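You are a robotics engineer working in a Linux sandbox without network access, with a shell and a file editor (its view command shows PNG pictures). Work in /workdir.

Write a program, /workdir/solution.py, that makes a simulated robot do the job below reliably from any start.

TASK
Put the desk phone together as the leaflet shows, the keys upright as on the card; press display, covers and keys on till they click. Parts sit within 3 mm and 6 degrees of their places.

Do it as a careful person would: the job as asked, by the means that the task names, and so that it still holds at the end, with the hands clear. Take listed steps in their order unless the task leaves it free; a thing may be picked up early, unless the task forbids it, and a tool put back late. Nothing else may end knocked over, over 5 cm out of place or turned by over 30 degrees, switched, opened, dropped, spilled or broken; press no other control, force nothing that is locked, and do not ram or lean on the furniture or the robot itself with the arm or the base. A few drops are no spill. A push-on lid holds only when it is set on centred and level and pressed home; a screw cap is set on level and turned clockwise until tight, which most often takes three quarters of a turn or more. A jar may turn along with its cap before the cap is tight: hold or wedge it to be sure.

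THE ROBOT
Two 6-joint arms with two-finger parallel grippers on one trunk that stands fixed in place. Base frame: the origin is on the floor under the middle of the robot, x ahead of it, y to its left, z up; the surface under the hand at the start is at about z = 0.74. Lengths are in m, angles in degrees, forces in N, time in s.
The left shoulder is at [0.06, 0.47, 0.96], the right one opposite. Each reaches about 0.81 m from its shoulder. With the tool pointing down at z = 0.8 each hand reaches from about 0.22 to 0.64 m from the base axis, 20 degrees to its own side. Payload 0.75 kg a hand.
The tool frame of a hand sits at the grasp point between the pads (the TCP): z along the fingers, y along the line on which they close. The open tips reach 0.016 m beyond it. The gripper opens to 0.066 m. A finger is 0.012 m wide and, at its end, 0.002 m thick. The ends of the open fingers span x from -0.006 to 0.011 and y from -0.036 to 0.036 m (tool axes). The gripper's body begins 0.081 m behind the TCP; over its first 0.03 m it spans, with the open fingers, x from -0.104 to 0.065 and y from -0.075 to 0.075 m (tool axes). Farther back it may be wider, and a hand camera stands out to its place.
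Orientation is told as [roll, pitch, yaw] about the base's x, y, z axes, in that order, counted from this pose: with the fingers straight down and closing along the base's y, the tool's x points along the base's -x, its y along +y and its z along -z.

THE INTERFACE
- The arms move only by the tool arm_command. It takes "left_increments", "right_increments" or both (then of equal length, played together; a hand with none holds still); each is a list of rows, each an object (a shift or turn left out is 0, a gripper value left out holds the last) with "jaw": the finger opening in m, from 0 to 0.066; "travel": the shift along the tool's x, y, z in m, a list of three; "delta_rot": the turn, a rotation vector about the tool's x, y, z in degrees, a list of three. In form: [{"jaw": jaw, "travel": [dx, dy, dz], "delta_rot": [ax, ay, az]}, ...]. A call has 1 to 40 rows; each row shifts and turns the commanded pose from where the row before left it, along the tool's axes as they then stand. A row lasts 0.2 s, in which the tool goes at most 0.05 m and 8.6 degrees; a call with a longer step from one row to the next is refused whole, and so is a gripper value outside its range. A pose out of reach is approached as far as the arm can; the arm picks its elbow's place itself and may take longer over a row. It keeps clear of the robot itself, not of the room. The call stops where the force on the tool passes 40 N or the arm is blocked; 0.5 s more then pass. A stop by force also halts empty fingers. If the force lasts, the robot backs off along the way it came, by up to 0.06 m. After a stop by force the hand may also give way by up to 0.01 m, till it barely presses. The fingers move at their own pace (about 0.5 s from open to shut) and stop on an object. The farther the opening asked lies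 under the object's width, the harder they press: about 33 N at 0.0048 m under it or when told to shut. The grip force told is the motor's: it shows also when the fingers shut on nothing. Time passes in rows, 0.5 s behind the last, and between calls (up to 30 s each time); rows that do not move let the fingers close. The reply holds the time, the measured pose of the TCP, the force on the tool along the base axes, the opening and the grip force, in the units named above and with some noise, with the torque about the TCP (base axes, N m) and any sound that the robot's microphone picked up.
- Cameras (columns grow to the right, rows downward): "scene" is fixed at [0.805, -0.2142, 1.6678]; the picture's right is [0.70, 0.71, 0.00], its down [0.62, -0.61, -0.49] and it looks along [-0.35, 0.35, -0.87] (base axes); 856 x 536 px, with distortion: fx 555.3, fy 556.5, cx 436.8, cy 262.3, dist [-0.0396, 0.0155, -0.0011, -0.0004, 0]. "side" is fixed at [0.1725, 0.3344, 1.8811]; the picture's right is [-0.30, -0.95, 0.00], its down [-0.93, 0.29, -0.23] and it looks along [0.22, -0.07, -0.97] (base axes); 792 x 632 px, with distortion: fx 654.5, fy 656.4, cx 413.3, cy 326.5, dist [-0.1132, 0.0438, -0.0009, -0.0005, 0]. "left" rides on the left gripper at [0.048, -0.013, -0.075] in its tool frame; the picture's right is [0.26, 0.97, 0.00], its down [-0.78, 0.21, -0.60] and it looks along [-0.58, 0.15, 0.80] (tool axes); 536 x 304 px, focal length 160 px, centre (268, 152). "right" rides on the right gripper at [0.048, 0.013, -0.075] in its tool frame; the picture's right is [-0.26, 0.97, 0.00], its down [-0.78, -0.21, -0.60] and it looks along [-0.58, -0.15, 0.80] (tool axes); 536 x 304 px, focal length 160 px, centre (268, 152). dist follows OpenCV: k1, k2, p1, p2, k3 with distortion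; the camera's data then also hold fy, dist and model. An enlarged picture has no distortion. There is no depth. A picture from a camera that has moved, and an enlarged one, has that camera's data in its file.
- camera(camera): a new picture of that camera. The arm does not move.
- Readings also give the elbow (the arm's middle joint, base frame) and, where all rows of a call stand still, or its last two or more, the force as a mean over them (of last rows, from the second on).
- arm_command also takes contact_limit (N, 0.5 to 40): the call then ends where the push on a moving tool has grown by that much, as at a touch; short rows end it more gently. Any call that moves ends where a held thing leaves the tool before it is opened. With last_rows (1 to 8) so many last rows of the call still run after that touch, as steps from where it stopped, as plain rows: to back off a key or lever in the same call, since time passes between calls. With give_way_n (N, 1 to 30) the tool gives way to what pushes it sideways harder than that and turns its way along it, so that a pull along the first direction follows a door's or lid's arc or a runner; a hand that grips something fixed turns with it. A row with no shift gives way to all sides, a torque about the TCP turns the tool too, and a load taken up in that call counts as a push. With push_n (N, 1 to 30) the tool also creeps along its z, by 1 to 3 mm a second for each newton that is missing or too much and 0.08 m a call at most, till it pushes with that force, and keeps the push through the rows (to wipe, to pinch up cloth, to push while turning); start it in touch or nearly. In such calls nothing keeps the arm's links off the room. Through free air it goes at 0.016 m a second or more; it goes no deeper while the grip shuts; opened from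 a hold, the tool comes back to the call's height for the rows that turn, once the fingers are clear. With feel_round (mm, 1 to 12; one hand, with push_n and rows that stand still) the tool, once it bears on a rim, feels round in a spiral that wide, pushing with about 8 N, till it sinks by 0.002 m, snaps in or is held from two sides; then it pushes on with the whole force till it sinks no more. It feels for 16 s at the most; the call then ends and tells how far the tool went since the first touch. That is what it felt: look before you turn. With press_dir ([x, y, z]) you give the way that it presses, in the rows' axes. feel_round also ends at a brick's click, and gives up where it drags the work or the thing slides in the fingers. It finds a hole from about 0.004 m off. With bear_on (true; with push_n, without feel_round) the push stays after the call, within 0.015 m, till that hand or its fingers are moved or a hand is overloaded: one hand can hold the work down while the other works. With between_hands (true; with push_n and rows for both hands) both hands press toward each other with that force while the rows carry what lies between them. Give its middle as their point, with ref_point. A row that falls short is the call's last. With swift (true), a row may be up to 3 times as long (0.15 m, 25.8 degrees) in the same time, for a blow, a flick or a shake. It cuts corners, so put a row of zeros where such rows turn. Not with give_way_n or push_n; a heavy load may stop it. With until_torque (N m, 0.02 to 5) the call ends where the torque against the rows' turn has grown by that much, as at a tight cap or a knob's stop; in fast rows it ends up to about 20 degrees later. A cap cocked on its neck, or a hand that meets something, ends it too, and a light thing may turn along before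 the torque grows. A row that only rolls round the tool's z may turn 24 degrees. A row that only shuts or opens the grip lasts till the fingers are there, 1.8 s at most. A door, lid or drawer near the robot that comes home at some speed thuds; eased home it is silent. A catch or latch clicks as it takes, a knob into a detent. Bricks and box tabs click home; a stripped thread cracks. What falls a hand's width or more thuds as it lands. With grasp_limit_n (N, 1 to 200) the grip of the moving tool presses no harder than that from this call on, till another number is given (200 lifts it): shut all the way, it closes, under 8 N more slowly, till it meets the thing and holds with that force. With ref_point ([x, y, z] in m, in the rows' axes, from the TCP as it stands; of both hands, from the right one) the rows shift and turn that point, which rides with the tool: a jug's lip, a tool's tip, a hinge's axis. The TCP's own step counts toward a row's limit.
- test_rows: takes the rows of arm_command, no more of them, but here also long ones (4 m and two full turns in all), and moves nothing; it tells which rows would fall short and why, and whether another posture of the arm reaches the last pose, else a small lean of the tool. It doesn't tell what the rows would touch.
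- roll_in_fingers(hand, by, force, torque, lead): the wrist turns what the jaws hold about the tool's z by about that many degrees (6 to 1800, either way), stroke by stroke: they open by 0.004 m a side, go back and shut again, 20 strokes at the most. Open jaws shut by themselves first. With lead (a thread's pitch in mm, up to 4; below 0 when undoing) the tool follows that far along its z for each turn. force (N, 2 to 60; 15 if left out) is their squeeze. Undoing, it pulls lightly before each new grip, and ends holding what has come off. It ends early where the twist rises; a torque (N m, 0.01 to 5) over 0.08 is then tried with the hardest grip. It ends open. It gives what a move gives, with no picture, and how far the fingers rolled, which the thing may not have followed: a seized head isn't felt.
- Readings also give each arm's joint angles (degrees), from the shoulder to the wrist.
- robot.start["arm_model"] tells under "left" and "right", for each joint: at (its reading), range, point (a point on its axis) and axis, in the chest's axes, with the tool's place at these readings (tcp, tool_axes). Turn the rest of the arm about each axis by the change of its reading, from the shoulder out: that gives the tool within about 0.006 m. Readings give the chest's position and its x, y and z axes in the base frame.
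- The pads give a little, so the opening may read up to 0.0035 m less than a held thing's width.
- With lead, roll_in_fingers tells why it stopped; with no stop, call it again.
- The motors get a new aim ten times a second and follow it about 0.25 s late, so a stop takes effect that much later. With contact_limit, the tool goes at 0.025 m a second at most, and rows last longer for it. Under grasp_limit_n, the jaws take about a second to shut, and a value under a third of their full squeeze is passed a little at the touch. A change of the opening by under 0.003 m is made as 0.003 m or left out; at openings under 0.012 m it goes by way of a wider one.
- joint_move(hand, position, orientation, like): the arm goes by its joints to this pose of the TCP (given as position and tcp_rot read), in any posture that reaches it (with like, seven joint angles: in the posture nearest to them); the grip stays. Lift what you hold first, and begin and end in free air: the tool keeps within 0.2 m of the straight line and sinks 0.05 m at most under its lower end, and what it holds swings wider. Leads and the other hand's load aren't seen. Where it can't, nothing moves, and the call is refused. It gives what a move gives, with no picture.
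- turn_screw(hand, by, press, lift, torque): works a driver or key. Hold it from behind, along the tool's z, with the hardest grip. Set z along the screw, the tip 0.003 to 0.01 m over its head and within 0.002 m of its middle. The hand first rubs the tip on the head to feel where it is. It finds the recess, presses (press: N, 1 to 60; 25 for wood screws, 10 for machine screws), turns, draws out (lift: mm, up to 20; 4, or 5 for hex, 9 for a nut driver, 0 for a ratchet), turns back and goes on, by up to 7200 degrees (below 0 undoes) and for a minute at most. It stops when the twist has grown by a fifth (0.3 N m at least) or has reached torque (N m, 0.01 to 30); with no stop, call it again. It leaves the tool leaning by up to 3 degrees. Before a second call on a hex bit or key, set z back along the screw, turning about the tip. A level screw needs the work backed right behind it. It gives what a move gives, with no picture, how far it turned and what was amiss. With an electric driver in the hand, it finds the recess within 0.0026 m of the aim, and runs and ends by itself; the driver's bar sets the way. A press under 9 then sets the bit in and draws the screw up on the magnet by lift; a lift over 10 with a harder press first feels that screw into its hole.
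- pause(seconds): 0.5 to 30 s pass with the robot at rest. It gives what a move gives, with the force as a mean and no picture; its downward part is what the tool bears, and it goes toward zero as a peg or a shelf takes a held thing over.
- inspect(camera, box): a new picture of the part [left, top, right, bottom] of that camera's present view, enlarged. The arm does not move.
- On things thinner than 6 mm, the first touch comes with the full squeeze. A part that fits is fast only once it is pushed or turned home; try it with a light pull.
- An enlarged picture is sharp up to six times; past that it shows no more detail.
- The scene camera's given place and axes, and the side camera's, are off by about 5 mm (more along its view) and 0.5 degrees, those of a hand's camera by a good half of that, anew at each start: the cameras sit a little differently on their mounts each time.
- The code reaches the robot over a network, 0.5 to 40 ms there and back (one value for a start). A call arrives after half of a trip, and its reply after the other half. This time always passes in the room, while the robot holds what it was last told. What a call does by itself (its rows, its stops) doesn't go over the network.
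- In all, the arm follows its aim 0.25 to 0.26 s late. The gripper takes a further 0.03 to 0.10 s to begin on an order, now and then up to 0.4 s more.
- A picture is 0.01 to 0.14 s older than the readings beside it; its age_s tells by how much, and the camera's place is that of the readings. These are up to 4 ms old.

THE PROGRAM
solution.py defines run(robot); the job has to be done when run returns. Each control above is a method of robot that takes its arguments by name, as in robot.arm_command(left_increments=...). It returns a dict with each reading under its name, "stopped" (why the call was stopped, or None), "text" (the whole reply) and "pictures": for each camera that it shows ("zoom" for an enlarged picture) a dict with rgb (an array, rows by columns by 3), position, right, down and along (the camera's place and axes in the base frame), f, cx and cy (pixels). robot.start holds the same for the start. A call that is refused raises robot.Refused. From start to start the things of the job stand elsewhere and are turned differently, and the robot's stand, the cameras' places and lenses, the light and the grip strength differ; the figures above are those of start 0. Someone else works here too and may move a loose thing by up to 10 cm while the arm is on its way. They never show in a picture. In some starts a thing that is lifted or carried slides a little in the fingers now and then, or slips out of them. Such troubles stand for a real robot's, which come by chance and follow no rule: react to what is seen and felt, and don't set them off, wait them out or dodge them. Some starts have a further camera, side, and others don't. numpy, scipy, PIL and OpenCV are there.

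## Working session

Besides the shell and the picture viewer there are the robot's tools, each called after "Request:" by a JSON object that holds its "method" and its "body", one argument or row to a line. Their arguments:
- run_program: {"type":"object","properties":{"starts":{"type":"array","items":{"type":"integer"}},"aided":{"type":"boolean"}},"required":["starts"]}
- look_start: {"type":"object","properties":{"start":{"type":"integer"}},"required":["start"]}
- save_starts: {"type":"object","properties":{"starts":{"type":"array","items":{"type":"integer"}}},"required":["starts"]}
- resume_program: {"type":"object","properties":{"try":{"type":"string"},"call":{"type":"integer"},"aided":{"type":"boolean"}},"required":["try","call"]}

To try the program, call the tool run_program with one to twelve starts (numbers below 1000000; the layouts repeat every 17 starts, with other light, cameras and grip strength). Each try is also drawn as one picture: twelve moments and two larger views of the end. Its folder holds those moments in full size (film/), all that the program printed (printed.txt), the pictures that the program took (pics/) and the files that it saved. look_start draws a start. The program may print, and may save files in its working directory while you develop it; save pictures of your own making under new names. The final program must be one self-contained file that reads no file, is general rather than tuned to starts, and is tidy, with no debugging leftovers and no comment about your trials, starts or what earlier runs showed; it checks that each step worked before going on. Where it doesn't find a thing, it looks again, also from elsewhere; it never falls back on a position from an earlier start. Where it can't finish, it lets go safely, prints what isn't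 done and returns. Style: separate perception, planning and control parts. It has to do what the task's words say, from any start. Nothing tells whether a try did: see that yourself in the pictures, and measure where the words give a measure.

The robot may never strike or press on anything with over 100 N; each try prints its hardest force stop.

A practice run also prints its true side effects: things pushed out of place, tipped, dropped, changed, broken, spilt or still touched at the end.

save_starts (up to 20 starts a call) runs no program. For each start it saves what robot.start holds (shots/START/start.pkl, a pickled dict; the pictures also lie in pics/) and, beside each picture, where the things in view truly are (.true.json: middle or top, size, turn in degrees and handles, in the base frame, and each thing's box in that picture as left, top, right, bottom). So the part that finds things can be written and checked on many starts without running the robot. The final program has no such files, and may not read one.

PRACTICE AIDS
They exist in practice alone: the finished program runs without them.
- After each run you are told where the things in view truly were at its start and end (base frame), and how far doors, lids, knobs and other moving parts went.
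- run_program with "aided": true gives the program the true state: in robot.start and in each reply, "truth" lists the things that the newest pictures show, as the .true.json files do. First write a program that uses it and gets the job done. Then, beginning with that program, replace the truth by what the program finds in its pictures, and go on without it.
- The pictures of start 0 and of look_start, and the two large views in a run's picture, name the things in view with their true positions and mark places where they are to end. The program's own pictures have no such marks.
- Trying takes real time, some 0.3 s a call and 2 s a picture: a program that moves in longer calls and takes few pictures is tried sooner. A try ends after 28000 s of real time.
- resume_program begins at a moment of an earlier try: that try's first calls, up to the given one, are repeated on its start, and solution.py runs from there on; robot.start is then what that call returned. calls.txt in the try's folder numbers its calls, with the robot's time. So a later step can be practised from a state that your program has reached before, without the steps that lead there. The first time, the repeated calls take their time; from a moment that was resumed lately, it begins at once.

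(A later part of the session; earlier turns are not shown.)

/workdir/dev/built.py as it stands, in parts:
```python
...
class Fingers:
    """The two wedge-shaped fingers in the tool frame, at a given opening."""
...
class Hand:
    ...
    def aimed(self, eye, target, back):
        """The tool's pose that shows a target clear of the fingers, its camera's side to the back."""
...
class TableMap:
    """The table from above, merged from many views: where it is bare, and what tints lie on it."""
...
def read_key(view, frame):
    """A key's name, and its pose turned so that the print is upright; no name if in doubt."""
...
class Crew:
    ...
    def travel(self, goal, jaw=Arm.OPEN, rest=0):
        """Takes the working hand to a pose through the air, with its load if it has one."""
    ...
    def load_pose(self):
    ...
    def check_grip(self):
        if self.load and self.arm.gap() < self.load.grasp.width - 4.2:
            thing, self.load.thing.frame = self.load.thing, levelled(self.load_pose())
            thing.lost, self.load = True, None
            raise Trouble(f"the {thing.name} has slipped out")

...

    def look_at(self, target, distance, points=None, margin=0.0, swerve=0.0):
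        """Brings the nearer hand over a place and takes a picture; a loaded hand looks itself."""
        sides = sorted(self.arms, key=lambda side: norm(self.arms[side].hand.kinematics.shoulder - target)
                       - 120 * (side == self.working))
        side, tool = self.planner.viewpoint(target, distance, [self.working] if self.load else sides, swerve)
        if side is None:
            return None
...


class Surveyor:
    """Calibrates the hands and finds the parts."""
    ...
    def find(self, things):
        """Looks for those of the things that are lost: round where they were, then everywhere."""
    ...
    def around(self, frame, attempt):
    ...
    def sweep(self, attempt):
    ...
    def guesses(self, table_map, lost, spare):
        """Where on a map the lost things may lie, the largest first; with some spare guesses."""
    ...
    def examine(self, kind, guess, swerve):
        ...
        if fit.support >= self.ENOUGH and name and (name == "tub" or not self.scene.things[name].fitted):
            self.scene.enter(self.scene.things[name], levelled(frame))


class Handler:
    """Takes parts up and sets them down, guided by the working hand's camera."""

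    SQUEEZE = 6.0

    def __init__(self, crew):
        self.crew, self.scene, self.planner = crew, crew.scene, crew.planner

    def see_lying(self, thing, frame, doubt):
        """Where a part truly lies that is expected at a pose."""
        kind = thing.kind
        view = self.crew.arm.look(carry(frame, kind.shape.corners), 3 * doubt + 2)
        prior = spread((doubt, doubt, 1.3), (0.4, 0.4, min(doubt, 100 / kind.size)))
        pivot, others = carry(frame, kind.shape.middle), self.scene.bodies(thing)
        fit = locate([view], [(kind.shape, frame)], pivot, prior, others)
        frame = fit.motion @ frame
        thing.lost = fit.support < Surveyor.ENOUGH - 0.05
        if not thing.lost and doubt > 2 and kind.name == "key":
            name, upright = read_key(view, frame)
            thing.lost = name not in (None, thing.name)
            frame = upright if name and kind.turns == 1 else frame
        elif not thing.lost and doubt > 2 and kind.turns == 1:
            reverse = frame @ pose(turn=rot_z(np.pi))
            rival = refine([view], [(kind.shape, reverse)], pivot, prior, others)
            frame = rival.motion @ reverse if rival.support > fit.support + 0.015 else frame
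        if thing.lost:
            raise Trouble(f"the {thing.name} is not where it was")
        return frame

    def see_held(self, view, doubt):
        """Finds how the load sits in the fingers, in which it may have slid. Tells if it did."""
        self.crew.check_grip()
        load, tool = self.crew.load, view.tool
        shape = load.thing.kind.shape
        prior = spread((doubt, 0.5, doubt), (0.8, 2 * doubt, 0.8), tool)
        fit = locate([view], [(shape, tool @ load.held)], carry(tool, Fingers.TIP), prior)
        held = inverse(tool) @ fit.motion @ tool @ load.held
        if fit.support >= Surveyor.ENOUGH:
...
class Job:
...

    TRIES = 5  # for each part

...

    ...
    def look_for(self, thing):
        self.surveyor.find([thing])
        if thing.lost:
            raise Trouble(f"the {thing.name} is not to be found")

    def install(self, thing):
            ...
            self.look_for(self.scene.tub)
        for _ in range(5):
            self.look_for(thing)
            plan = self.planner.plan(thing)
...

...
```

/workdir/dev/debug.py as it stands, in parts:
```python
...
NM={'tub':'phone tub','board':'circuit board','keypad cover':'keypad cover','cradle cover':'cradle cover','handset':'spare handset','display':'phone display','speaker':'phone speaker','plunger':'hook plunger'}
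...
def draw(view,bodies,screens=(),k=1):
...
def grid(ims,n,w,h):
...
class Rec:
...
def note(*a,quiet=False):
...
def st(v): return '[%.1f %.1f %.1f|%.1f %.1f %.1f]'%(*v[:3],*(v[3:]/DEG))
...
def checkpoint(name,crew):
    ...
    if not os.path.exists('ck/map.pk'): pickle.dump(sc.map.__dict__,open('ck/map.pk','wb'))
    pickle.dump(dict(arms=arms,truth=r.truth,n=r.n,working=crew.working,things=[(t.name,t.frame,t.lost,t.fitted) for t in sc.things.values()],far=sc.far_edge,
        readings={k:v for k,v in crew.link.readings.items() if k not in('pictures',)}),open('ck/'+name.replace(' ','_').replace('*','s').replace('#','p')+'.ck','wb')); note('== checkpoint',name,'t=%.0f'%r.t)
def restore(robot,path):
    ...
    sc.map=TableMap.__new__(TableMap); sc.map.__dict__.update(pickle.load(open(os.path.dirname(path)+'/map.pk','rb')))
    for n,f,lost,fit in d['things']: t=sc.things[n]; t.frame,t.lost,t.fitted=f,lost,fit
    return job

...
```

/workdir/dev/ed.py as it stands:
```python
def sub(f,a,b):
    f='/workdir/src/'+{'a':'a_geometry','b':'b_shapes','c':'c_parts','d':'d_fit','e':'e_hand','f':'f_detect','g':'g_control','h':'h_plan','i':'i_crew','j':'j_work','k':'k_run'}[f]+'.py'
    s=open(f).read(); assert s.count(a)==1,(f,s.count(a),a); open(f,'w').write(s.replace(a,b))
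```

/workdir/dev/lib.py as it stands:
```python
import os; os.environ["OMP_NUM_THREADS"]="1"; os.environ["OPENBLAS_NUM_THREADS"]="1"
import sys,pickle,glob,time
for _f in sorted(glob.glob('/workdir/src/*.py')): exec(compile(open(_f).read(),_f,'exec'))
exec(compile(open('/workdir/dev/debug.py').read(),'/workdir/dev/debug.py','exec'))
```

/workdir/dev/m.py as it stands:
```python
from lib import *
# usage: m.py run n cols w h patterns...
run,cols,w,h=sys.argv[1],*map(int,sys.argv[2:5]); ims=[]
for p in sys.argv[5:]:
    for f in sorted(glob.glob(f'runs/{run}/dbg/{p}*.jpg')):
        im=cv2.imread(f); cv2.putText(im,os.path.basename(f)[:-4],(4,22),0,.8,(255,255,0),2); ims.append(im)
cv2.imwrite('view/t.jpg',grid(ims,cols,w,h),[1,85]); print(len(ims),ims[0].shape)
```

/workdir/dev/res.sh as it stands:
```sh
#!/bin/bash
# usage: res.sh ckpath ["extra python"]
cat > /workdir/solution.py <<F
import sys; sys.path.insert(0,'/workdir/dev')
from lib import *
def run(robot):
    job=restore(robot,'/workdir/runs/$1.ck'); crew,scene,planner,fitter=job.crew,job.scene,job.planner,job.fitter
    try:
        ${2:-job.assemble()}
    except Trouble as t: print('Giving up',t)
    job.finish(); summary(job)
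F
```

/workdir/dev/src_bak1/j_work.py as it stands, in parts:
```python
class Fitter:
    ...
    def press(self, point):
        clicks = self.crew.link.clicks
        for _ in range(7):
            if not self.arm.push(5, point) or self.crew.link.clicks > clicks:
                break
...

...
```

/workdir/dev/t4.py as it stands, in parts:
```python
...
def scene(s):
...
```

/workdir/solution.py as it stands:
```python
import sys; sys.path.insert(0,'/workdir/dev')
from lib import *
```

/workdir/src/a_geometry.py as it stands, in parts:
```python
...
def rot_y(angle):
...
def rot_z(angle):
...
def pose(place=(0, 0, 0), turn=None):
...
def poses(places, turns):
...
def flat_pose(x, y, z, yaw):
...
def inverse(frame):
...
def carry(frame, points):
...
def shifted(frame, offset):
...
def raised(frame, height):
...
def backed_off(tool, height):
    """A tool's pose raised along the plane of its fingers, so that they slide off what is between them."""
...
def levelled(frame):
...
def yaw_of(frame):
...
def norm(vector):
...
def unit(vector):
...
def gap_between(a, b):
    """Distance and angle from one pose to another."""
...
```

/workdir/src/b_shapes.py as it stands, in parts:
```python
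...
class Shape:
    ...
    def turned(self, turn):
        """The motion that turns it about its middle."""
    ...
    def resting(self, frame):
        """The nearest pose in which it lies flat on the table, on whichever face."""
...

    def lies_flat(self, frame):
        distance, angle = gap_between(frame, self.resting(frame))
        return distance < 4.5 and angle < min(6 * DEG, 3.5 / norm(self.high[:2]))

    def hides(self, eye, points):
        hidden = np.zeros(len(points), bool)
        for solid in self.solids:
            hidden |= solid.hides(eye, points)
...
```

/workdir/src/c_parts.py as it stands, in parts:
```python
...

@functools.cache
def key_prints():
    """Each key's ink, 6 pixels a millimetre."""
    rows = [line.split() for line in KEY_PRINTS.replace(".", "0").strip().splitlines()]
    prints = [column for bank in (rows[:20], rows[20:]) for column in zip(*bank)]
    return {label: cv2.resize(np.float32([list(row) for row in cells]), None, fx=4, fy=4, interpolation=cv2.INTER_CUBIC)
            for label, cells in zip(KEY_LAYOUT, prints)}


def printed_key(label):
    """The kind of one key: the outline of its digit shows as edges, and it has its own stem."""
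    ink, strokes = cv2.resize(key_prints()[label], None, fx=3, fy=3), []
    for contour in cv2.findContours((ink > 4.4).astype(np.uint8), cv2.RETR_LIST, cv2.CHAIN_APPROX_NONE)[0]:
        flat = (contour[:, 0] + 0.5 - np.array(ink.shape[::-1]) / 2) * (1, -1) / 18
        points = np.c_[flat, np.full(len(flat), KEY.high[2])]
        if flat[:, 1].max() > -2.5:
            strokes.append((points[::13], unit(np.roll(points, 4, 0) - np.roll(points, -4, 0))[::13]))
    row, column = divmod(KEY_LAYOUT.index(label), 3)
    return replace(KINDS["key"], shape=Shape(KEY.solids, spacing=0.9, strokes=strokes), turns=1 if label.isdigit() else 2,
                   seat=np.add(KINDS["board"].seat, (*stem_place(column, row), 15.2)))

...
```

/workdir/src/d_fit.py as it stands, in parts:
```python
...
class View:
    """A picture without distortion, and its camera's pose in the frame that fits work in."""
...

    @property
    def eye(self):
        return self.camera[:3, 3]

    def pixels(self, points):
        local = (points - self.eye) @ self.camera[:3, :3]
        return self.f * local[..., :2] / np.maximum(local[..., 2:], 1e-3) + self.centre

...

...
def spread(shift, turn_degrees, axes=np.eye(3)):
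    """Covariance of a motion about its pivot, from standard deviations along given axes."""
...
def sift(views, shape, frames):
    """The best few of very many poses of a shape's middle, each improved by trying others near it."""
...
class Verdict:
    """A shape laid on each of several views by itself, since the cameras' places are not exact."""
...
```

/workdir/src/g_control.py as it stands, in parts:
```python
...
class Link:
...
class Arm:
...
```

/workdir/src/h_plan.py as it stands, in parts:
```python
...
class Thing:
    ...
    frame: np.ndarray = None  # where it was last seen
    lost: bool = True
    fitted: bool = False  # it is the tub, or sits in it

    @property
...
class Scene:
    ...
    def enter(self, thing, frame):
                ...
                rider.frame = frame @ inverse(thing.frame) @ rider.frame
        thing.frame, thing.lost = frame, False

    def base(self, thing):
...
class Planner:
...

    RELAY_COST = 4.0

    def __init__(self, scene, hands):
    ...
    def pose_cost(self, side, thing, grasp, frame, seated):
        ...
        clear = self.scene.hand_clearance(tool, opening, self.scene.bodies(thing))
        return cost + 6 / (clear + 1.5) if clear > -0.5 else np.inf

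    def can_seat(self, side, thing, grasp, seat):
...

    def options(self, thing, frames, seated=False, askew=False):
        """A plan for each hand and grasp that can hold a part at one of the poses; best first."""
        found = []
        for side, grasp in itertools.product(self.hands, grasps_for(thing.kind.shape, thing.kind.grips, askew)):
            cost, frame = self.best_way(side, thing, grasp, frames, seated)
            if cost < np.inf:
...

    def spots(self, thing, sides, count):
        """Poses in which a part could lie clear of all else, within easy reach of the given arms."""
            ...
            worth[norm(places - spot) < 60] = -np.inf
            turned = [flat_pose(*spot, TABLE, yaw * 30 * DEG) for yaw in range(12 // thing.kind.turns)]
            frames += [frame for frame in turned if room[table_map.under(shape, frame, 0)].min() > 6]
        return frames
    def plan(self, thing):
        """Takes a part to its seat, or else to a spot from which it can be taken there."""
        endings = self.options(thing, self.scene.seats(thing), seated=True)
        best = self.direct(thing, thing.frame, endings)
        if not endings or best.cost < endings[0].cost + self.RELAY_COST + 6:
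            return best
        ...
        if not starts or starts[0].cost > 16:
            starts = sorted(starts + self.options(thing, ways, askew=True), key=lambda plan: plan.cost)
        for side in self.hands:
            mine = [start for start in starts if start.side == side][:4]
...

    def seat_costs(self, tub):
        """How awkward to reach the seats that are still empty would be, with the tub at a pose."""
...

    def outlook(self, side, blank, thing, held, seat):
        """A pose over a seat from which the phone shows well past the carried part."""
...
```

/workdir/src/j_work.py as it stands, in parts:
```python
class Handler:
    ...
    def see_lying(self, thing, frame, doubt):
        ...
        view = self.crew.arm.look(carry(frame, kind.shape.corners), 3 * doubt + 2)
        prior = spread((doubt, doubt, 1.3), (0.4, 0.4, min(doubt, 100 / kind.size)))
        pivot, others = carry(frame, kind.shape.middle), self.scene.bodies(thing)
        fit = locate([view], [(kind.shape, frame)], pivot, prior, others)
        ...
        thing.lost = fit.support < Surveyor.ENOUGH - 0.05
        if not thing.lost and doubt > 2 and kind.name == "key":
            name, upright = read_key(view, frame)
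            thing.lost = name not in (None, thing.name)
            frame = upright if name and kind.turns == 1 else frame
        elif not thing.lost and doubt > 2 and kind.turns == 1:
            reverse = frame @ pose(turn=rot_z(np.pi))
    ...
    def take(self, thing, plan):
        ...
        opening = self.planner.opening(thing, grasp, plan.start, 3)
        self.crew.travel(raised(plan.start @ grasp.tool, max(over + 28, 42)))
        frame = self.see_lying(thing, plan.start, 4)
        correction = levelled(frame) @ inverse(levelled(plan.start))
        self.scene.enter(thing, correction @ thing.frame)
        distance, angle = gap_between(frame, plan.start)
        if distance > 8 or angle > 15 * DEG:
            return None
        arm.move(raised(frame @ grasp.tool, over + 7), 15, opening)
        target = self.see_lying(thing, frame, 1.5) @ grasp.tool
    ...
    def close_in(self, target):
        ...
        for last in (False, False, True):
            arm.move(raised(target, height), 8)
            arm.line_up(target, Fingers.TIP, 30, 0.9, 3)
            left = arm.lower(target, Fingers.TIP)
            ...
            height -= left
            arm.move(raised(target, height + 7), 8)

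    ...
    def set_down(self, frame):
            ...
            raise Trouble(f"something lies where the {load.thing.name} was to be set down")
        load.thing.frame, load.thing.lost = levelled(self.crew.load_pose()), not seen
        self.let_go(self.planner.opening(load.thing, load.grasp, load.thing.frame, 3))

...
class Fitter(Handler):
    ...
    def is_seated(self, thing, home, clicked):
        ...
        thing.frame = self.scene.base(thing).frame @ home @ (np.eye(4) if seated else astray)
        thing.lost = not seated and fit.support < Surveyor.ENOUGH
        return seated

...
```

```bash
cd /workdir/dev; python3 - <<'E'
from ed import sub
sub('b','''    def lies_flat(self, frame):
        distance, angle = gap_between(frame, self.resting(frame))
        return distance < 4.5 and angle < min(6 * DEG, 3.5 / norm(self.high[:2]))
''','''    def lies_flat(self, frame):
        distance, angle = gap_between(frame, self.resting(frame))
        return distance < 4.5 and angle < min(6 * DEG, 3.5 / norm(self.high[:2]))

    def settled(self, frame):
        return self.resting(frame) if self.lies_flat(frame) else frame
''')
sub('h','''    lost: bool = True
''','''    lost: bool = True
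    fell: bool = False  # it may lie any way up, and on top of other things
''')
sub('h','''        thing.frame, thing.lost = frame, False
''','''        thing.frame, thing.lost, thing.fell = frame, False, False
''')
sub('h','''    @property
    def corners(self):
        return carry(self.frame, self.kind.shape.corners)
''','''    @property
    def corners(self):
        return carry(self.frame, self.kind.shape.corners)

    def fall(self, frame):
        self.frame, self.lost, self.fell, self.fitted = frame, True, True, False
''')
sub('h','''@functools.cache
def seat_grasps(name):''','''@functools.cache
def grasps_all_round(shape):
    """The ways to hold a small part however it lies: by any two faces, and from any side."""
    grasps = []
    for solid, quarter, lean, overlap in itertools.product(shape.solids, QUARTER_TURNS, range(-45, 45, 9), (2, -1.5)):
        turn, width = quarter @ rot_y(lean * DEG), np.abs(quarter[:, 1]) @ (solid.high - solid.low)
        tool = pose((solid.low + solid.high) / 2 + turn @ (overlap * UP - Fingers.TIP), turn)
        points, margins = gripper_points(round(width + 4))
        if width < Arm.OPEN - 10 and (shape.distance(carry(tool, points)) - margins).min() > 0.5:
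            grasps.append(Grasp(tool, width, width, 2 - overlap))
    return grasps


def turns_to_go(frame):
    """How many quarter turns a part is from standing upright."""
    return round(np.arccos(np.clip(frame[2, 2], -1, 1)) / (90 * DEG))


@functools.cache
def seat_grasps(name):''')
sub('h','''        return cost + 6 / (clear + 1.5) if clear > -0.5 else np.inf
''','''        return cost + 6 / (clear + 1.5) + (tool[2, 1] / 0.2) ** 2 if clear > -0.5 else np.inf
''')
sub('h','''    def options(self, thing, frames, seated=False, askew=False):
        """A plan for each hand and grasp that can hold a part at one of the poses; best first."""
        found = []
        for side, grasp in itertools.product(self.hands, grasps_for(thing.kind.shape, thing.kind.grips, askew)):
''','''    def options(self, thing, frames, grasps=None, seated=False):
        """A plan for each hand and grasp that can hold a part at one of the poses; best first."""
        found = []
        for side, grasp in itertools.product(self.hands, grasps or grasps_for(thing.kind.shape, thing.kind.grips, False)):
''')
sub('h','''    def spots(self, thing, sides, count):''','''    def spots(self, thing, sides, count, face=np.eye(4)):''')
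sub('h','''            turned = [flat_pose(*spot, TABLE, yaw * 30 * DEG) for yaw in range(12 // thing.kind.turns)]
''','''            turned = [flat_pose(*spot, TABLE, yaw * 30 * DEG) @ face
                      for yaw in range(12 if turns_to_go(face) else 12 // thing.kind.turns)]
''')
sub('h','''        endings = self.options(thing, self.scene.seats(thing), seated=True)
        best = self.direct(thing, thing.frame, endings)
''','''        best = Plan(np.inf) if turns_to_go(thing.frame) else self.onward(thing)
        return self.righting(thing) if best.side is None and thing.kind.tumbles else best

    def onward(self, thing):
        """The same for a part that is upright."""
        endings = self.options(thing, self.scene.seats(thing), seated=True)
        best = self.direct(thing, thing.frame, endings)
''')
sub('h','''            starts = sorted(starts + self.options(thing, ways, askew=True), key=lambda plan: plan.cost)
''','''            starts += self.options(thing, ways, grasps_for(thing.kind.shape, thing.kind.grips, True))
            starts.sort(key=lambda plan: plan.cost)
''')
sub('h','''    def seat_costs(self, tub):''','''    def righting(self, thing):
        """Takes a part that has tumbled to a clear spot, and turns it as far toward upright as may be."""
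        shape, best = thing.kind.shape, Plan(np.inf)
        grasps = grasps_all_round(shape)
        faces = {tuple(turn[2]): raised(shape.resting(shape.turned(turn)), -TABLE) for turn in QUARTER_TURNS}.values()
        standing = [(face, [grasp for grasp in grasps if self.scene.hand_clearance(
            shifted(face, (400, 0, TABLE)) @ grasp.tool, grasp.span + 6, ()) > 1]) for face in faces]
        starts = self.options(thing, same_ways(thing.kind, thing.frame), grasps)
        for face, fitting in sorted(standing, key=lambda pair: turns_to_go(pair[0])):
            stage, mine = turns_to_go(face), [start for start in starts if start.grasp in fitting][:6]
            turning = [grasp for other, good in standing if turns_to_go(other) < stage for grasp in good if grasp in fitting]
            for end in self.spots(thing, [mine[0].side], 6, face) if mine and self.TURN_COST * stage < best.cost else ():
                cost, start = min(((start.cost + self.pose_cost(start.side, thing, start.grasp, end, False), start)
                                   for start in mine), key=lambda pair: pair[0])
                cost += self.TURN_COST * stage
                if stage and cost < best.cost:
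                    cost += min((plan.cost for plan in self.options(thing, [end], turning)), default=np.inf)
                if cost < best.cost:
                    best = replace(start, cost=cost, end=end)
        return best

    def seat_costs(self, tub):''')
sub('h','''    RELAY_COST = 4.0
''','''    RELAY_COST, TURN_COST = 4.0, 30.0
''')
sub('h','''    def outlook(self''','''    def side_view(self, target, distance, bearing, sides):
        """An arm, and a pose of its tool, that show a target aslant from a given side."""
        for slant, side, turn in itertools.product((40, 30, 18, 5), sides, (0, 50, -50, 100, -100, 180)):
            hand = self.hands[side]
            eye = target + distance * (rot_z(bearing) @ rot_y(slant * DEG))[:, 2]
            tool = hand.aimed(eye, target, rot_z(turn * DEG) @ unit((hand.kinematics.shoulder - target) * (1, 1, 0)))
            if hand.room(tool) > 6 * DEG and self.scene.hand_clearance(tool, Arm.OPEN, self.scene.bodies()) > 9:
                return side, tool
        return self.viewpoint(target, distance, sides, 0.6 * np.sin(bearing))

    def outlook(self''')
sub('i','''            thing, self.load.thing.frame = self.load.thing, levelled(self.load_pose())
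            thing.lost, self.load = True, None
''','''            thing = self.load.thing
            thing.fall(self.load_pose())
            self.load = None
''')
sub('i','''    def look_at(self, target, distance, points=None, margin=0.0, swerve=0.0):
        """Brings the nearer hand over a place and takes a picture; a loaded hand looks itself."""
        sides = sorted(self.arms, key=lambda side: norm(self.arms[side].hand.kinematics.shoulder - target)
                       - 120 * (side == self.working))
        side, tool = self.planner.viewpoint(target, distance, [self.working] if self.load else sides, swerve)
''','''    def look_at(self, target, distance, points=None, margin=0.0, swerve=0.0, bearing=None):
        """Brings the nearer hand over a place and takes a picture; a loaded hand looks itself."""
        sides = [self.working] if self.load else sorted(
            self.arms, key=lambda side: norm(self.arms[side].hand.kinematics.shoulder - target) - 120 * (side == self.working))
        side, tool = (self.planner.viewpoint(target, distance, sides, swerve) if bearing is None else
                      self.planner.side_view(target, distance, bearing, sides))
''')
sub('i','''            self.scene.enter(self.scene.things[name], levelled(frame))
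''','''            self.scene.enter(self.scene.things[name], levelled(frame))

    # ---- finding a part that has fallen ----

    def recover(self, thing):
        """Looks for a part that may lie any way up, on the table or on other things."""
        for place, radius in self.likely_places(thing):
            self.rummage(thing, np.r_[place[:2], TABLE + 15], radius)
            if not thing.lost:
                return

    def likely_places(self, thing):
        """Circles to search: where it fell, patches nearby, all over the phone, patches anywhere."""
        def patches(table_map):
            return [(guess[:3, 3], 25) for _, guess in self.guesses(table_map, [thing], 2)]

        yield carry(thing.frame, thing.kind.shape.middle), 45
        yield from patches(TableMap([view for view in self.around(thing.frame, 0) if view]))
        quarters = carry(self.scene.tub.frame, TUB.corners[::2] * 0.55)
        yield from ((place, 75) for place in sorted(quarters, key=lambda place: norm(place - thing.frame[:3, 3])))
        yield from patches(self.sweep(0))

    def from_all_sides(self, place, radius):
        points = place + radius * QUARTER_TURNS[:, 0] * (1, 1, min(20 / radius, 1))
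        views = [self.crew.look_at(place, 150 + 0.7 * radius, points, 3, bearing=(45 + 90 * i) * DEG) for i in range(4)]
        return [view for view in views if view]

    def possible_lies(self, thing, place, radius, count=500000):
        """Very many poses of its middle in which a fallen part could lie within a circle."""
        shape, random = thing.kind.shape, np.random.default_rng(0)
        wild = random.random((count, 1)) < 0.5
        yaws = yaw_of(thing.frame) + random.normal(0, np.where(wild | thing.kind.tumbles, 360, 10)) * DEG
        tilts = random.normal(0, 30 * wild if thing.kind.tumbles else 8, (count, 3)) * DEG * (1, 1, 0)
        turns = (Rotation.from_rotvec(yaws * UP) * Rotation.from_rotvec(tilts)).as_matrix()
        if thing.kind.tumbles:
            turns = turns @ random.choice(QUARTER_TURNS, count)
        middles = random.uniform((*place[:2] - radius, TABLE), (*place[:2] + radius, TABLE + 62), (count, 3))
        depth = np.abs(turns[:, 2]) @ (shape.high - shape.middle)
        room = self.scene.clearance(middles, self.scene.bodies(thing), 60)
        possible = ((middles[:, 2] - depth > TABLE - 4) & (room > -shape.distance(shape.middle) - 1.5)
                    & (room < depth + 0.2 * thing.kind.size))
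        return poses(middles[possible], turns[possible])

    def rummage(self, thing, place, radius):
        """Searches a circle for a fallen part, and takes a closer look at the likeliest find."""
        kind, others = thing.kind, self.scene.bodies(thing)
        shape, views = KINDS[kind.name].shape, self.from_all_sides(place, radius + kind.size)
        lies = self.possible_lies(thing, place, radius)
        if not views or not len(lies):
            return
        frames = sift(views, shape, lies) @ pose(-shape.middle)
        middles = frames[:, :3] @ np.r_[shape.middle, 1]
        free = self.scene.clearance(middles, others) > -shape.distance(shape.middle) - 4
        best = max((Verdict(views, shape, frame, others, 2) for frame in frames[free]),
                   key=lambda verdict: verdict.evidence, default=None)
        rummaged("wide", thing, views, best, others, place, radius, len(lies))  #D
        if best is None or best.support < self.ENOUGH - 0.12:
            return
        views = self.from_all_sides(carry(best.frame, shape.middle), kind.size + 10)
        frame, half = Verdict(views, shape, best.frame, others, 3, locate).frame, shape.high - shape.middle
        alike = [turn for turn in QUARTER_TURNS if (np.abs(turn) @ half < 1.3 * half).all() and (kind.tumbles or turn[2, 2] > 0)]
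        verdicts = [Verdict(views, shape, frame @ shape.turned(turn), others, 2) for turn in alike]
        name, best = self.read_fallen_key(views, verdicts) if kind.name == "key" else (None, None)
        best = best or max(verdicts, key=lambda verdict: verdict.evidence)
        rummaged("close " + str(name), thing, views, best, others, place, radius, sorted(round(v.support, 2) for v in verdicts)[::-1][:9])  #D
        found = self.scene.things.get(name, thing)
        if best.support >= self.ENOUGH and not found.fitted:
            self.scene.enter(found, shape.settled(best.frame))

    @staticmethod
    def read_fallen_key(views, verdicts):
        """A key's name and the way that it lies. If no print shows, that is where it was least seen."""
        def facing(view, frame):
            return unit(view.eye - frame[:3, 3]) @ frame[:3, 2]

        for verdict in sorted(verdicts, key=lambda verdict: -verdict.support):
            for view, frame in zip(views, verdict.frames):
                name, upright = read_key(view, frame) if facing(view, frame) > 0.35 else (None, None)
                if name and gap_between(upright, frame)[1] < 90 * DEG:
                    return name, verdict
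        return None, max(verdicts, key=lambda verdict: verdict.support - 0.12 * max(facing(view, verdict.frame) for view in views))
''')
sub('j','''        prior = spread((doubt, doubt, 1.3), (0.4, 0.4, min(doubt, 100 / kind.size)))
''','''        turn = min(doubt, 100 / kind.size)
        prior = spread((doubt, doubt, 1.3), (0.4, 0.4, turn) if kind.shape.lies_flat(frame) else turn)
''')
sub('j','''        if not thing.lost and doubt > 2 and kind.name == "key":
''','''        check = not thing.lost and doubt > 2 and not turns_to_go(frame)
        if check and kind.name == "key":
''')
sub('j','''            thing.lost = name not in (None, thing.name)
''','''            thing.lost = name != thing.name if name else fit.support < Surveyor.ENOUGH + 0.05
''')
sub('j','''        elif not thing.lost and doubt > 2 and kind.turns == 1:''','''        elif check and kind.turns == 1:''')
sub('j','''        self.crew.travel(raised(plan.start @ grasp.tool, max(over + 28, 42)))
        frame = self.see_lying(thing, plan.start, 4)
        correction = levelled(frame) @ inverse(levelled(plan.start))
        self.scene.enter(thing, correction @ thing.frame)
''','''        self.crew.travel(backed_off(plan.start @ grasp.tool, max(over + 28, 42)))
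        frame = self.see_lying(thing, plan.start, 4)
        self.scene.enter(thing, thing.kind.shape.settled(frame @ inverse(plan.start) @ thing.frame))
''')
sub('j','''        arm.move(raised(frame @ grasp.tool, over + 7), 15, opening)''','''        arm.move(backed_off(frame @ grasp.tool, over + 8), 15, opening)''')
sub('j','''            arm.move(raised(target, height), 8)
''','''            arm.move(backed_off(target, height), 8)
''')
sub('j','''            arm.move(raised(target, height + 7), 8)''','''            arm.move(backed_off(target, height + 7), 8)''')
sub('j','''        load.thing.frame, load.thing.lost = levelled(self.crew.load_pose()), not seen
''','''        load.thing.frame = load.thing.kind.shape.resting(self.crew.load_pose())
        if not seen or turns_to_go(frame):
            load.thing.fall(load.thing.frame)
''')
sub('j','''        thing.lost = not seated and fit.support < Surveyor.ENOUGH
''','''        if not seated and fit.support < Surveyor.ENOUGH:
            thing.fall(seat)
''')
sub('k','''        self.surveyor.find([thing])
        if thing.lost:
''','''        if thing.fell:
            self.surveyor.recover(thing)
        self.surveyor.find([thing])
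        if thing.lost and thing.frame is not None and not thing.fitted:
            self.surveyor.recover(thing)
        if thing.lost:
''')
sub('k','''        for _ in range(5):
            self.look_for(thing)''','''        for _ in range(7):
            self.look_for(thing)''')
sub('k','''    TRIES = 5  # for each part''','''    TRIES = 8  # for each part''')
E
cat >> debug.py <<'E'
def tru_of(name):
    return Rec.now.truth.get(NM[name]) if Rec.now else None
def rummaged(what,thing,views,best,others,place,radius,*more):
    if not Rec.now: return
    shape=KINDS[thing.kind.name].shape; t=tru_of(thing.name); n=Rec.now.n
    txt='none' if best is None else '%.2f ev %.0f at %s up %s'%(best.support,best.evidence,carry(best.frame,shape.middle),np.round(best.frame[2,:3]*10))
    note('RUM',what,thing.name,place[:2].round(),radius,len(views),'views:',txt,*more,'| TRUE',t and (np.array(t['centre'])*1000,t.get('tilt'),np.array(t['foot_top_z'])*1000-740))
    os.makedirs('dbg',exist_ok=True); name='dbg/%04d_rum'%n
    cv2.imwrite(name+'.jpg',grid([draw(v,[(shape,f)] if best else [],others) for v,f in zip(views,best.frames if best else views)],2,536,304),[1,85])
    shapes={id(k.shape):n for n,k in {**KINDS,**PARTS}.items()}
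    pickle.dump(dict(views=[dict(png=cv2.imencode('.jpg',v.rgb,[1,97])[1],f=v.f,centre=v.centre,camera=v.camera,tool=v.tool,covered=np.packbits(v.covered)) for v in views],name=thing.name,frame=thing.frame,place=place,radius=radius,best=best and best.frame,truth=t,others=[(shapes[id(s)],f) for s,f in others]),open(name+'.rum','wb'))
def load_rum(path):
    d=pickle.load(open(path,'rb')); V=[]
    for e in d['views']:
        v=View(dict(rgb=cv2.imdecode(e['png'],1),f=e['f'],cx=e['centre'][0]+.5,cy=e['centre'][1]+.5),e['camera']); v.tool=e['tool']; v.covered=np.unpackbits(e['covered'])[:v.covered.size].reshape(v.covered.shape)>0; V.append(v)
    K={**KINDS,**PARTS}; d['views']=V; d['others']=[(K[n].shape,f) for n,f in d['others']]; return d
def butterfingers(job,chance,seed,once=True):
    """dev only: opens the fingers at a random row of a carrying move"""
    rng=np.random.default_rng(seed); crew=job.crew; link=crew.link; call=link.call; st={'load':None,'left':None}; done=set()
    def f(name,**k):
        load=crew.load
        if name=='arm_command' and load and 'feel_round' not in k:
            if st['load'] is not load:
                st['load']=load; c=chance(load.thing.name) if callable(chance) else chance
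                st['left']=None
                if rng.random()<c and load.thing.name not in done: st['left']=(rng.integers(1,4),rng.random())
            if st['left']:
                key=[a for a in k if a.endswith('_increments')][0]; rows=k[key]; left,share=st['left']; st['n']=st.get('n',0)
                st['left']=(left-(len(rows)>3 or st.get('lifted') is load),share); st['lifted']=load
                if st['left'][0]<=0:
                    i=int(share**.6*len(rows)); st['left']=None; done.add(load.thing.name)
                    rows=[dict(r) for r in rows[:i+2]]; rows[i]['jaw']=min(load.grasp.width+8,66)/1000
                    call(name,**{key:rows}); out=call(name,**{key:[{'travel':[0,0,0],'jaw':max(load.grasp.width-6,0)/1000}]})
                    note('DROPPED',load.thing.name,'row',i,'at',carry(crew.load_pose(),load.thing.kind.shape.middle))
                    return {**out,'stopped':'dropped'}
        return call(name,**k)
    link.call=f
E
sed -i 's/things=\[(t.name,t.frame,t.lost,t.fitted) for t in sc.things.values()\]/things=[(t.name,t.frame,t.lost,t.fitted) for t in sc.things.values()],fell=[t.name for t in sc.things.values() if t.fell]/; s/t=sc.things\[n\]; t.frame,t.lost,t.fitted=f,lost,fit/t=sc.things[n]; t.frame,t.lost,t.fitted,t.fell=f,lost,fit,n in d.get("fell",())/' debug.py
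cat > t8.py <<'E'
from lib import *
job=restore(None,'runs/020_start24/ck/key_5.ck'); sc=job.scene
for name in ('key 6','plunger','speaker','display'):
  t=sc.things[name]; t.fitted=False; shape=t.kind.shape
  for x,y in ((365,-343),(330,650),(600,-150)):
    for turn in (rot_y(90*DEG),rot((90*DEG,0,0)),rot_y(180*DEG)):
      for yaw in (20,200):
        t.frame=shape.resting(flat_pose(x,y,740,yaw*DEG)@shape.turned(turn)); out=[]; t0=time.time()
        for i in range(5):
            p=job.planner.righting(t)
            if p.side is None: out.append('NONE'); break
            out.append('%s %.0f->%d %s'%(p.side[0],p.cost,turns_to_go(p.end),p.end[:2,3].round())); t.frame=p.end
            if not turns_to_go(p.end): break
        print(name,x,y,turn[2].round(),yaw,out,'%.1fs'%(time.time()-t0))
  t.lost=True
E
cd ..; time python3 dev/t8.py
```

```text
key 6 365 -343 [-1.  0.  0.] 20 ['r 36->1 [ 351. -343.]', 'r 5->0 [ 342. -263.]'] 4.1s
key 6 365 -343 [-1.  0.  0.] 200 ['r 36->1 [ 321. -388.]', 'r 5->0 [ 357. -341.]'] 3.0s
key 6 365 -343 [0. 1. 0.] 20 ['r 6->0 [ 315. -374.]'] 0.7s
key 6 365 -343 [0. 1. 0.] 200 ['r 5->0 [ 441. -350.]'] 1.2s
key 6 365 -343 [-0.  0. -1.] 20 ['r 38->1 [ 370. -350.]', 'r 5->0 [ 462. -344.]'] 2.4s
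key 6 365 -343 [-0.  0. -1.] 200 ['r 38->1 [ 370. -350.]', 'r 5->0 [ 462. -344.]'] 2.2s
key 6 330 650 [-1.  0.  0.] 20 ['l 5->0 [444. 604.]'] 1.1s
key 6 330 650 [-1.  0.  0.] 200 ['l 35->1 [300. 548.]', 'l 5->0 [384. 559.]'] 3.2s
key 6 330 650 [0. 1. 0.] 20 ['l 5->0 [447. 604.]'] 1.1s
key 6 330 650 [0. 1. 0.] 200 ['l 5->0 [453. 604.]'] 0.7s
key 6 330 650 [-0.  0. -1.] 20 ['l 37->1 [394. 598.]', 'l 5->0 [441. 562.]'] 2.4s
key 6 330 650 [-0.  0. -1.] 200 ['l 37->1 [394. 598.]', 'l 5->0 [441. 562.]'] 2.5s
key 6 600 -150 [-1.  0.  0.] 20 ['r 38->1 [ 414. -156.]', 'r 5->0 [ 378. -203.]'] 1.7s
key 6 600 -150 [-1.  0.  0.] 200 ['r 37->1 [ 462. -201.]', 'r 5->0 [ 348. -236.]'] 1.9s
key 6 600 -150 [0. 1. 0.] 20 ['r 38->1 [426. -84.]', 'r 6->0 [ 333. -107.]'] 2.1s
key 6 600 -150 [0. 1. 0.] 200 ['r 38->1 [434. -92.]', 'r 6->0 [ 405. -188.]'] 3.1s
key 6 600 -150 [-0.  0. -1.] 20 ['r 69->2 [ 456. -197.]', 'r 37->1 [ 344. -227.]', 'r 5->0 [ 381. -179.]'] 4.5s
key 6 600 -150 [-0.  0. -1.] 200 ['r 69->2 [ 456. -197.]', 'r 37->1 [ 344. -227.]', 'r 5->0 [ 381. -179.]'] 4.1s
plunger 365 -343 [-1.  0.  0.] 20 ['r 4->0 [ 342. -263.]'] 1.0s
plunger 365 -343 [-1.  0.  0.] 200 ['r 35->1 [ 333. -248.]', 'r 4->0 [ 333. -140.]'] 5.1s
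plunger 365 -343 [0. 1. 0.] 20 ['r 4->0 [ 363. -395.]'] 1.1s
plunger 365 -343 [0. 1. 0.] 200 ['r 4->0 [ 435. -353.]'] 1.4s
plunger 365 -343 [-0.  0. -1.] 20 ['r 36->1 [ 447. -368.]', 'r 4->0 [ 507. -428.]'] 4.8s
plunger 365 -343 [-0.  0. -1.] 200 ['r 36->1 [ 447. -368.]', 'r 4->0 [ 507. -428.]'] 4.9s
plunger 330 650 [-1.  0.  0.] 20 ['l 4->0 [435. 604.]'] 0.9s
plunger 330 650 [-1.  0.  0.] 200 ['l 35->1 [432. 568.]', 'l 3->0 [372. 568.]'] 3.7s
plunger 330 650 [0. 1. 0.] 20 ['l 4->0 [444. 604.]'] 0.9s
plunger 330 650 [0. 1. 0.] 200 ['l 4->0 [456. 604.]'] 0.9s
plunger 330 650 [-0.  0. -1.] 20 ['l 36->1 [399. 589.]', 'l 4->0 [459. 598.]'] 5.7s
plunger 330 650 [-0.  0. -1.] 200 ['l 36->1 [399. 589.]', 'l 4->0 [459. 598.]'] 7.0s
plunger 600 -150 [-1.  0.  0.] 20 ['r 37->1 [ 516. -350.]', 'r 4->0 [ 570. -323.]'] 3.9s
plunger 600 -150 [-1.  0.  0.] 200 ['r 5->0 [ 567. -320.]'] 0.6s
plunger 600 -150 [0. 1. 0.] 20 ['NONE'] 0.5s
plunger 600 -150 [0. 1. 0.] 200 ['NONE'] 0.7s
plunger 600 -150 [-0.  0. -1.] 20 ['r 39->1 [ 507. -352.]', 'r 5->0 [ 447. -353.]'] 2.7s
plunger 600 -150 [-0.  0. -1.] 200 ['r 39->1 [ 507. -352.]', 'r 5->0 [ 447. -353.]'] 2.8s
speaker 365 -343 [-1.  0.  0.] 20 ['r 6->0 [ 444. -428.]'] 4.3s
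speaker 365 -343 [-1.  0.  0.] 200 ['r 34->1 [ 315. -398.]', 'r 4->0 [ 423. -422.]'] 13.8s
speaker 365 -343 [0. 1. 0.] 20 ['r 4->0 [ 315. -389.]'] 5.6s
speaker 365 -343 [0. 1. 0.] 200 ['r 4->0 [ 447. -428.]'] 4.7s
speaker 365 -343 [-0.  0. -1.] 20 ['r 36->1 [ 329. -238.]', 'r 4->0 [ 357. -110.]'] 12.4s
speaker 365 -343 [-0.  0. -1.] 200 ['r 36->1 [ 329. -238.]', 'r 4->0 [ 357. -110.]'] 11.6s
speaker 330 650 [-1.  0.  0.] 20 ['l 4->0 [441. 592.]'] 3.8s
speaker 330 650 [-1.  0.  0.] 200 ['l 34->1 [312. 530.]', 'l 5->0 [372. 589.]'] 16.0s
speaker 330 650 [0. 1. 0.] 20 ['l 4->0 [447. 592.]'] 4.5s
speaker 330 650 [0. 1. 0.] 200 ['l 4->0 [453. 592.]'] 4.8s
speaker 330 650 [-0.  0. -1.] 20 ['l 36->1 [394. 585.]', 'l 4->0 [456. 592.]'] 11.9s
speaker 330 650 [-0.  0. -1.] 200 ['l 36->1 [394. 585.]', 'l 4->0 [456. 592.]'] 11.9s
speaker 600 -150 [-1.  0.  0.] 20 ['r 37->1 [ 516. -368.]', 'r 6->0 [ 429. -425.]'] 8.7s
speaker 600 -150 [-1.  0.  0.] 200 ['r 36->1 [428. -83.]', 'r 4->0 [ 450. -140.]'] 11.5s
speaker 600 -150 [0. 1. 0.] 20 ['r 36->1 [ 374. -110.]', 'r 4->0 [ 312. -194.]'] 11.5s
speaker 600 -150 [0. 1. 0.] 200 ['r 36->1 [ 374. -110.]', 'r 4->0 [ 312. -194.]'] 14.4s
speaker 600 -150 [-0.  0. -1.] 20 ['r 38->1 [ 370. -117.]', 'r 5->0 [ 366. -110.]'] 8.6s
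speaker 600 -150 [-0.  0. -1.] 200 ['r 38->1 [ 370. -117.]', 'r 5->0 [ 366. -110.]'] 8.4s
display 365 -343 [-1.  0.  0.] 20 ['r 4->0 [ 333. -248.]'] 1.2s
display 365 -343 [-1.  0.  0.] 200 ['r 34->1 [ 315. -393.]', 'r 4->0 [ 429. -422.]'] 5.8s
display 365 -343 [0. 1. 0.] 20 ['r 36->1 [ 324. -253.]', 'r 4->0 [ 447. -152.]'] 4.9s
display 365 -343 [0. 1. 0.] 200 ['r 35->1 [ 324. -253.]', 'r 4->0 [ 447. -152.]'] 6.2s
display 365 -343 [-0.  0. -1.] 20 ['r 35->1 [ 328. -239.]', 'r 3->0 [ 312. -179.]'] 1.8s
display 365 -343 [-0.  0. -1.] 200 ['r 35->1 [ 328. -239.]', 'r 3->0 [ 312. -179.]'] 2.5s
display 330 650 [-1.  0.  0.] 20 ['l 4->0 [441. 592.]'] 0.6s
display 330 650 [-1.  0.  0.] 200 ['l 34->1 [312. 528.]', 'l 3->0 [414. 538.]'] 5.5s
display 330 650 [0. 1. 0.] 20 ['l 35->1 [378. 587.]', 'l 4->0 [438. 586.]'] 5.9s
display 330 650 [0. 1. 0.] 200 ['l 35->1 [462. 587.]', 'l 4->0 [402. 586.]'] 8.9s
display 330 650 [-0.  0. -1.] 20 ['l 35->1 [395. 583.]', 'l 3->0 [432. 535.]'] 4.6s
display 330 650 [-0.  0. -1.] 200 ['l 35->1 [395. 583.]', 'l 3->0 [432. 535.]'] 3.3s
display 600 -150 [-1.  0.  0.] 20 ['r 35->1 [ 334. -224.]', 'r 3->0 [ 330. -227.]'] 3.7s
display 600 -150 [-1.  0.  0.] 200 ['r 6->0 [ 462. -128.]'] 0.4s
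display 600 -150 [0. 1. 0.] 20 ['r 36->1 [ 579. -334.]', 'r 4->0 [ 579. -458.]'] 4.2s
display 600 -150 [0. 1. 0.] 200 ['r 36->1 [ 462. -118.]', 'r 4->0 [ 360. -350.]'] 3.5s
display 600 -150 [-0.  0. -1.] 20 ['r 36->1 [ 334. -224.]', 'r 3->0 [ 330. -227.]'] 1.8s
display 600 -150 [-0.  0. -1.] 200 ['r 36->1 [ 334. -224.]', 'r 3->0 [ 330. -227.]'] 2.5s
real	5m29.580s
user	5m21.615s
sys	0m5.562s
```

```bash
cd /workdir; dev/res.sh 020_start26/ck/trouble2 "scene.things['keypad cover'].fell=True; [x for x in [1]]; job.install(job.scene.things['keypad cover'])"; python3 dev/build.py | tail
```

```text
undefined set()
unused defs []
unused in edges_from {'eye'}
unused in hides {'eye'}
unused in sink_in {'miss'}
unused in press_with_fingertips {'left'}
lines 2437 longest 131
```

Request:
{"method": "resume_program", "body": {
  "try": "020_start26",
  "call": 409,
  "aided": true
}}

```text
start 26: the program ran to its end; ended at 672 s after 64 calls; force stops 0; side effects: none; picture: runs/022_start26/film.png
truly, at the start (base frame, m): phone tub middle [0.45, 0.207, 0.752], turned -90.0 degrees; circuit board middle [0.325, 0.409, 0.751], turned -87.0 degrees; phone speaker middle [0.262, 0.201, 0.748], turned 136.0 degrees; hook plunger middle [0.304, 0.281, 0.757], turned -152.0 degrees; spare handset middle [0.606, 0.047, 0.758], turned 168.0 degrees; phone display middle [0.314, -0.19, 0.75], turned -14.0 degrees; cradle cover middle [0.291, 0.595, 0.749], turned 26.0 degrees; keypad cover middle [0.547, 0.587, 0.746], turned 157.0 degrees; eight keycap middle [0.36, -0.056, 0.747], turned -93.0 degrees; star keycap middle [0.457, -0.087, 0.747], turned -106.0 degrees; three keycap middle [0.376, 0.031, 0.747], turned 159.0 degrees; five keycap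 middle [0.612, 0.243, 0.747], turned -94.0 degrees; pound keycap middle [0.255, 0.026, 0.747], turned -98.0 degrees; one keycap middle [0.507, -0.104, 0.747], turned 101.0 degrees; seven keycap middle [0.366, -0.123, 0.747], turned 15.0 degrees; zero keycap middle [0.444, 0.018, 0.747], turned 138.0 degrees
truly, at the end (base frame, m): phone tub middle [0.464, 0.209, 0.752], turned -93.0 degrees; circuit board middle [0.463, 0.18, 0.76], turned -93.0 degrees; hook plunger middle [0.488, 0.284, 0.763], turned -93.0 degrees; spare handset middle [0.606, 0.047, 0.758], turned 168.0 degrees; phone display middle [0.518, 0.177, 0.761], turned -93.0 degrees; cradle cover middle [0.467, 0.285, 0.768], turned -93.0 degrees; keypad cover middle [0.462, 0.18, 0.766], turned -93.0 degrees; eight keycap middle [0.36, -0.056, 0.747], turned -93.0 degrees; star keycap middle [0.457, -0.087, 0.747], turned -106.0 degrees; three keycap middle [0.376, 0.031, 0.747], turned 159.0 degrees; five keycap middle [0.612, 0.243, 0.747], turned -94.0 degrees; pound keycap middle [0.255, 0.026, 0.747], turned -98.0 degrees; one keycap middle [0.507, -0.104, 0.747], turned 101.0 degrees; seven keycap middle [0.366, -0.123, 0.747], turned 15.0 degrees; zero keycap middle [0.444, 0.018, 0.747], turned 138.0 degrees; four keycap middle [0.502, -0.18, 0.747], turned -4.0 degrees
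Not fitted: key 1, key 2, key 3, key 4, key 5, key 6, key 7, key 8, key 9, key *, key 0, key #, handset
calls 473 t=672 feel 0 fingertips 1 relays 0 cpu 29
```

```bash
cd /workdir; grep -vE "group|loose|play" runs/022_start26/log.txt | cut -c1-230;  python3 dev/m.py 022_start26 2 800 454 '*rum'
```

```text
419 RUM wide keypad cover [471. 181.] 45 4 views: 0.80 ev 684 at [468.9 180.9 778.7] up [-0. -0. 10.] 352193 | TRUE (([459., 182., 775.]), 3, ([24., 45.]))
427 RUM close None keypad cover [471. 181.] 45 4 views: 0.79 ev 635 at [468.6 181.  778.5] up [-0. -0. 10.] [(0.79), (0.43), (0.24), (0.24)] | TRUE (([459., 182., 775.]), 3, ([24., 45.]))
427 PLAN keypad cover left home cost 6.5 w48 lean 10 at [469. 181.] yaw 177
429 lying keypad cover 0.85 [0.3 0.2 0.1|0.3 -0.5 -0.1]
429     reverse 0.53
431 lying keypad cover 0.85 [-0.4 0.0 -0.1|0.1 -0.0 0.1]
436 grip keypad cover open 54 [-0.2 -0.5  0.5] [ 0.6 -0.1  0.5] gap 47.2
439 held keypad cover 0.81 [-0.3 0.4 1.1|0.5 0.9 -0.3]
440 phone 0.8 369 [-0.4 0.6 1.3|-0.5 -0.1 -0.1]
442   near [0.4 1.4 11.2|-0.0 0.0 -0.1]
443 held keypad cover 0.84 [-0.1 -0.3 -0.1|-0.0 0.1 -0.0]
443 phone 0.8 128 [-0.3 -0.2 1.5|-0.2 -0.0 0.0]
449   lined up 0.66 [0.1 0.7 10.6|0.2 0.0 0.1]
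450     down [-0.5 -0.9 5.9|-0.0 0.6 0.2]
451     down [-0.2 0.4 1.2|0.1 0.1 -0.0]
453 held keypad cover 0.84 [0.0 0.2 0.1|-0.0 0.0 -0.0]
453   sunk [-0.1 0.7 1.1|0.1 0.1 -0.0] height 1.1 TRUE [29.   0.5] yaw 0 tilt 1 z [19. 34.]
458 phone 0.84 593 [0.1 -0.2 0.6|-0.4 0.0 0.0]
458 SEAT keypad cover 0.86 [0.4 0.2 1.6|0.2 -0.4 -0.1] TRUE [29.   0.5] yaw 0 tilt 0 z [20. 33.]
460 phone 0.84 462 [-0.7 1.3 1.2|-0.0 0.1 0.1]
466   fingertips left left 1.6 [-1.3 -0.8 0.4|-0.1 -0.4 0.0]
470   ! heard: snap
470   pushes 4 [ 8.3 -4.7 21. ] True
2 (608, 1072, 3)
```

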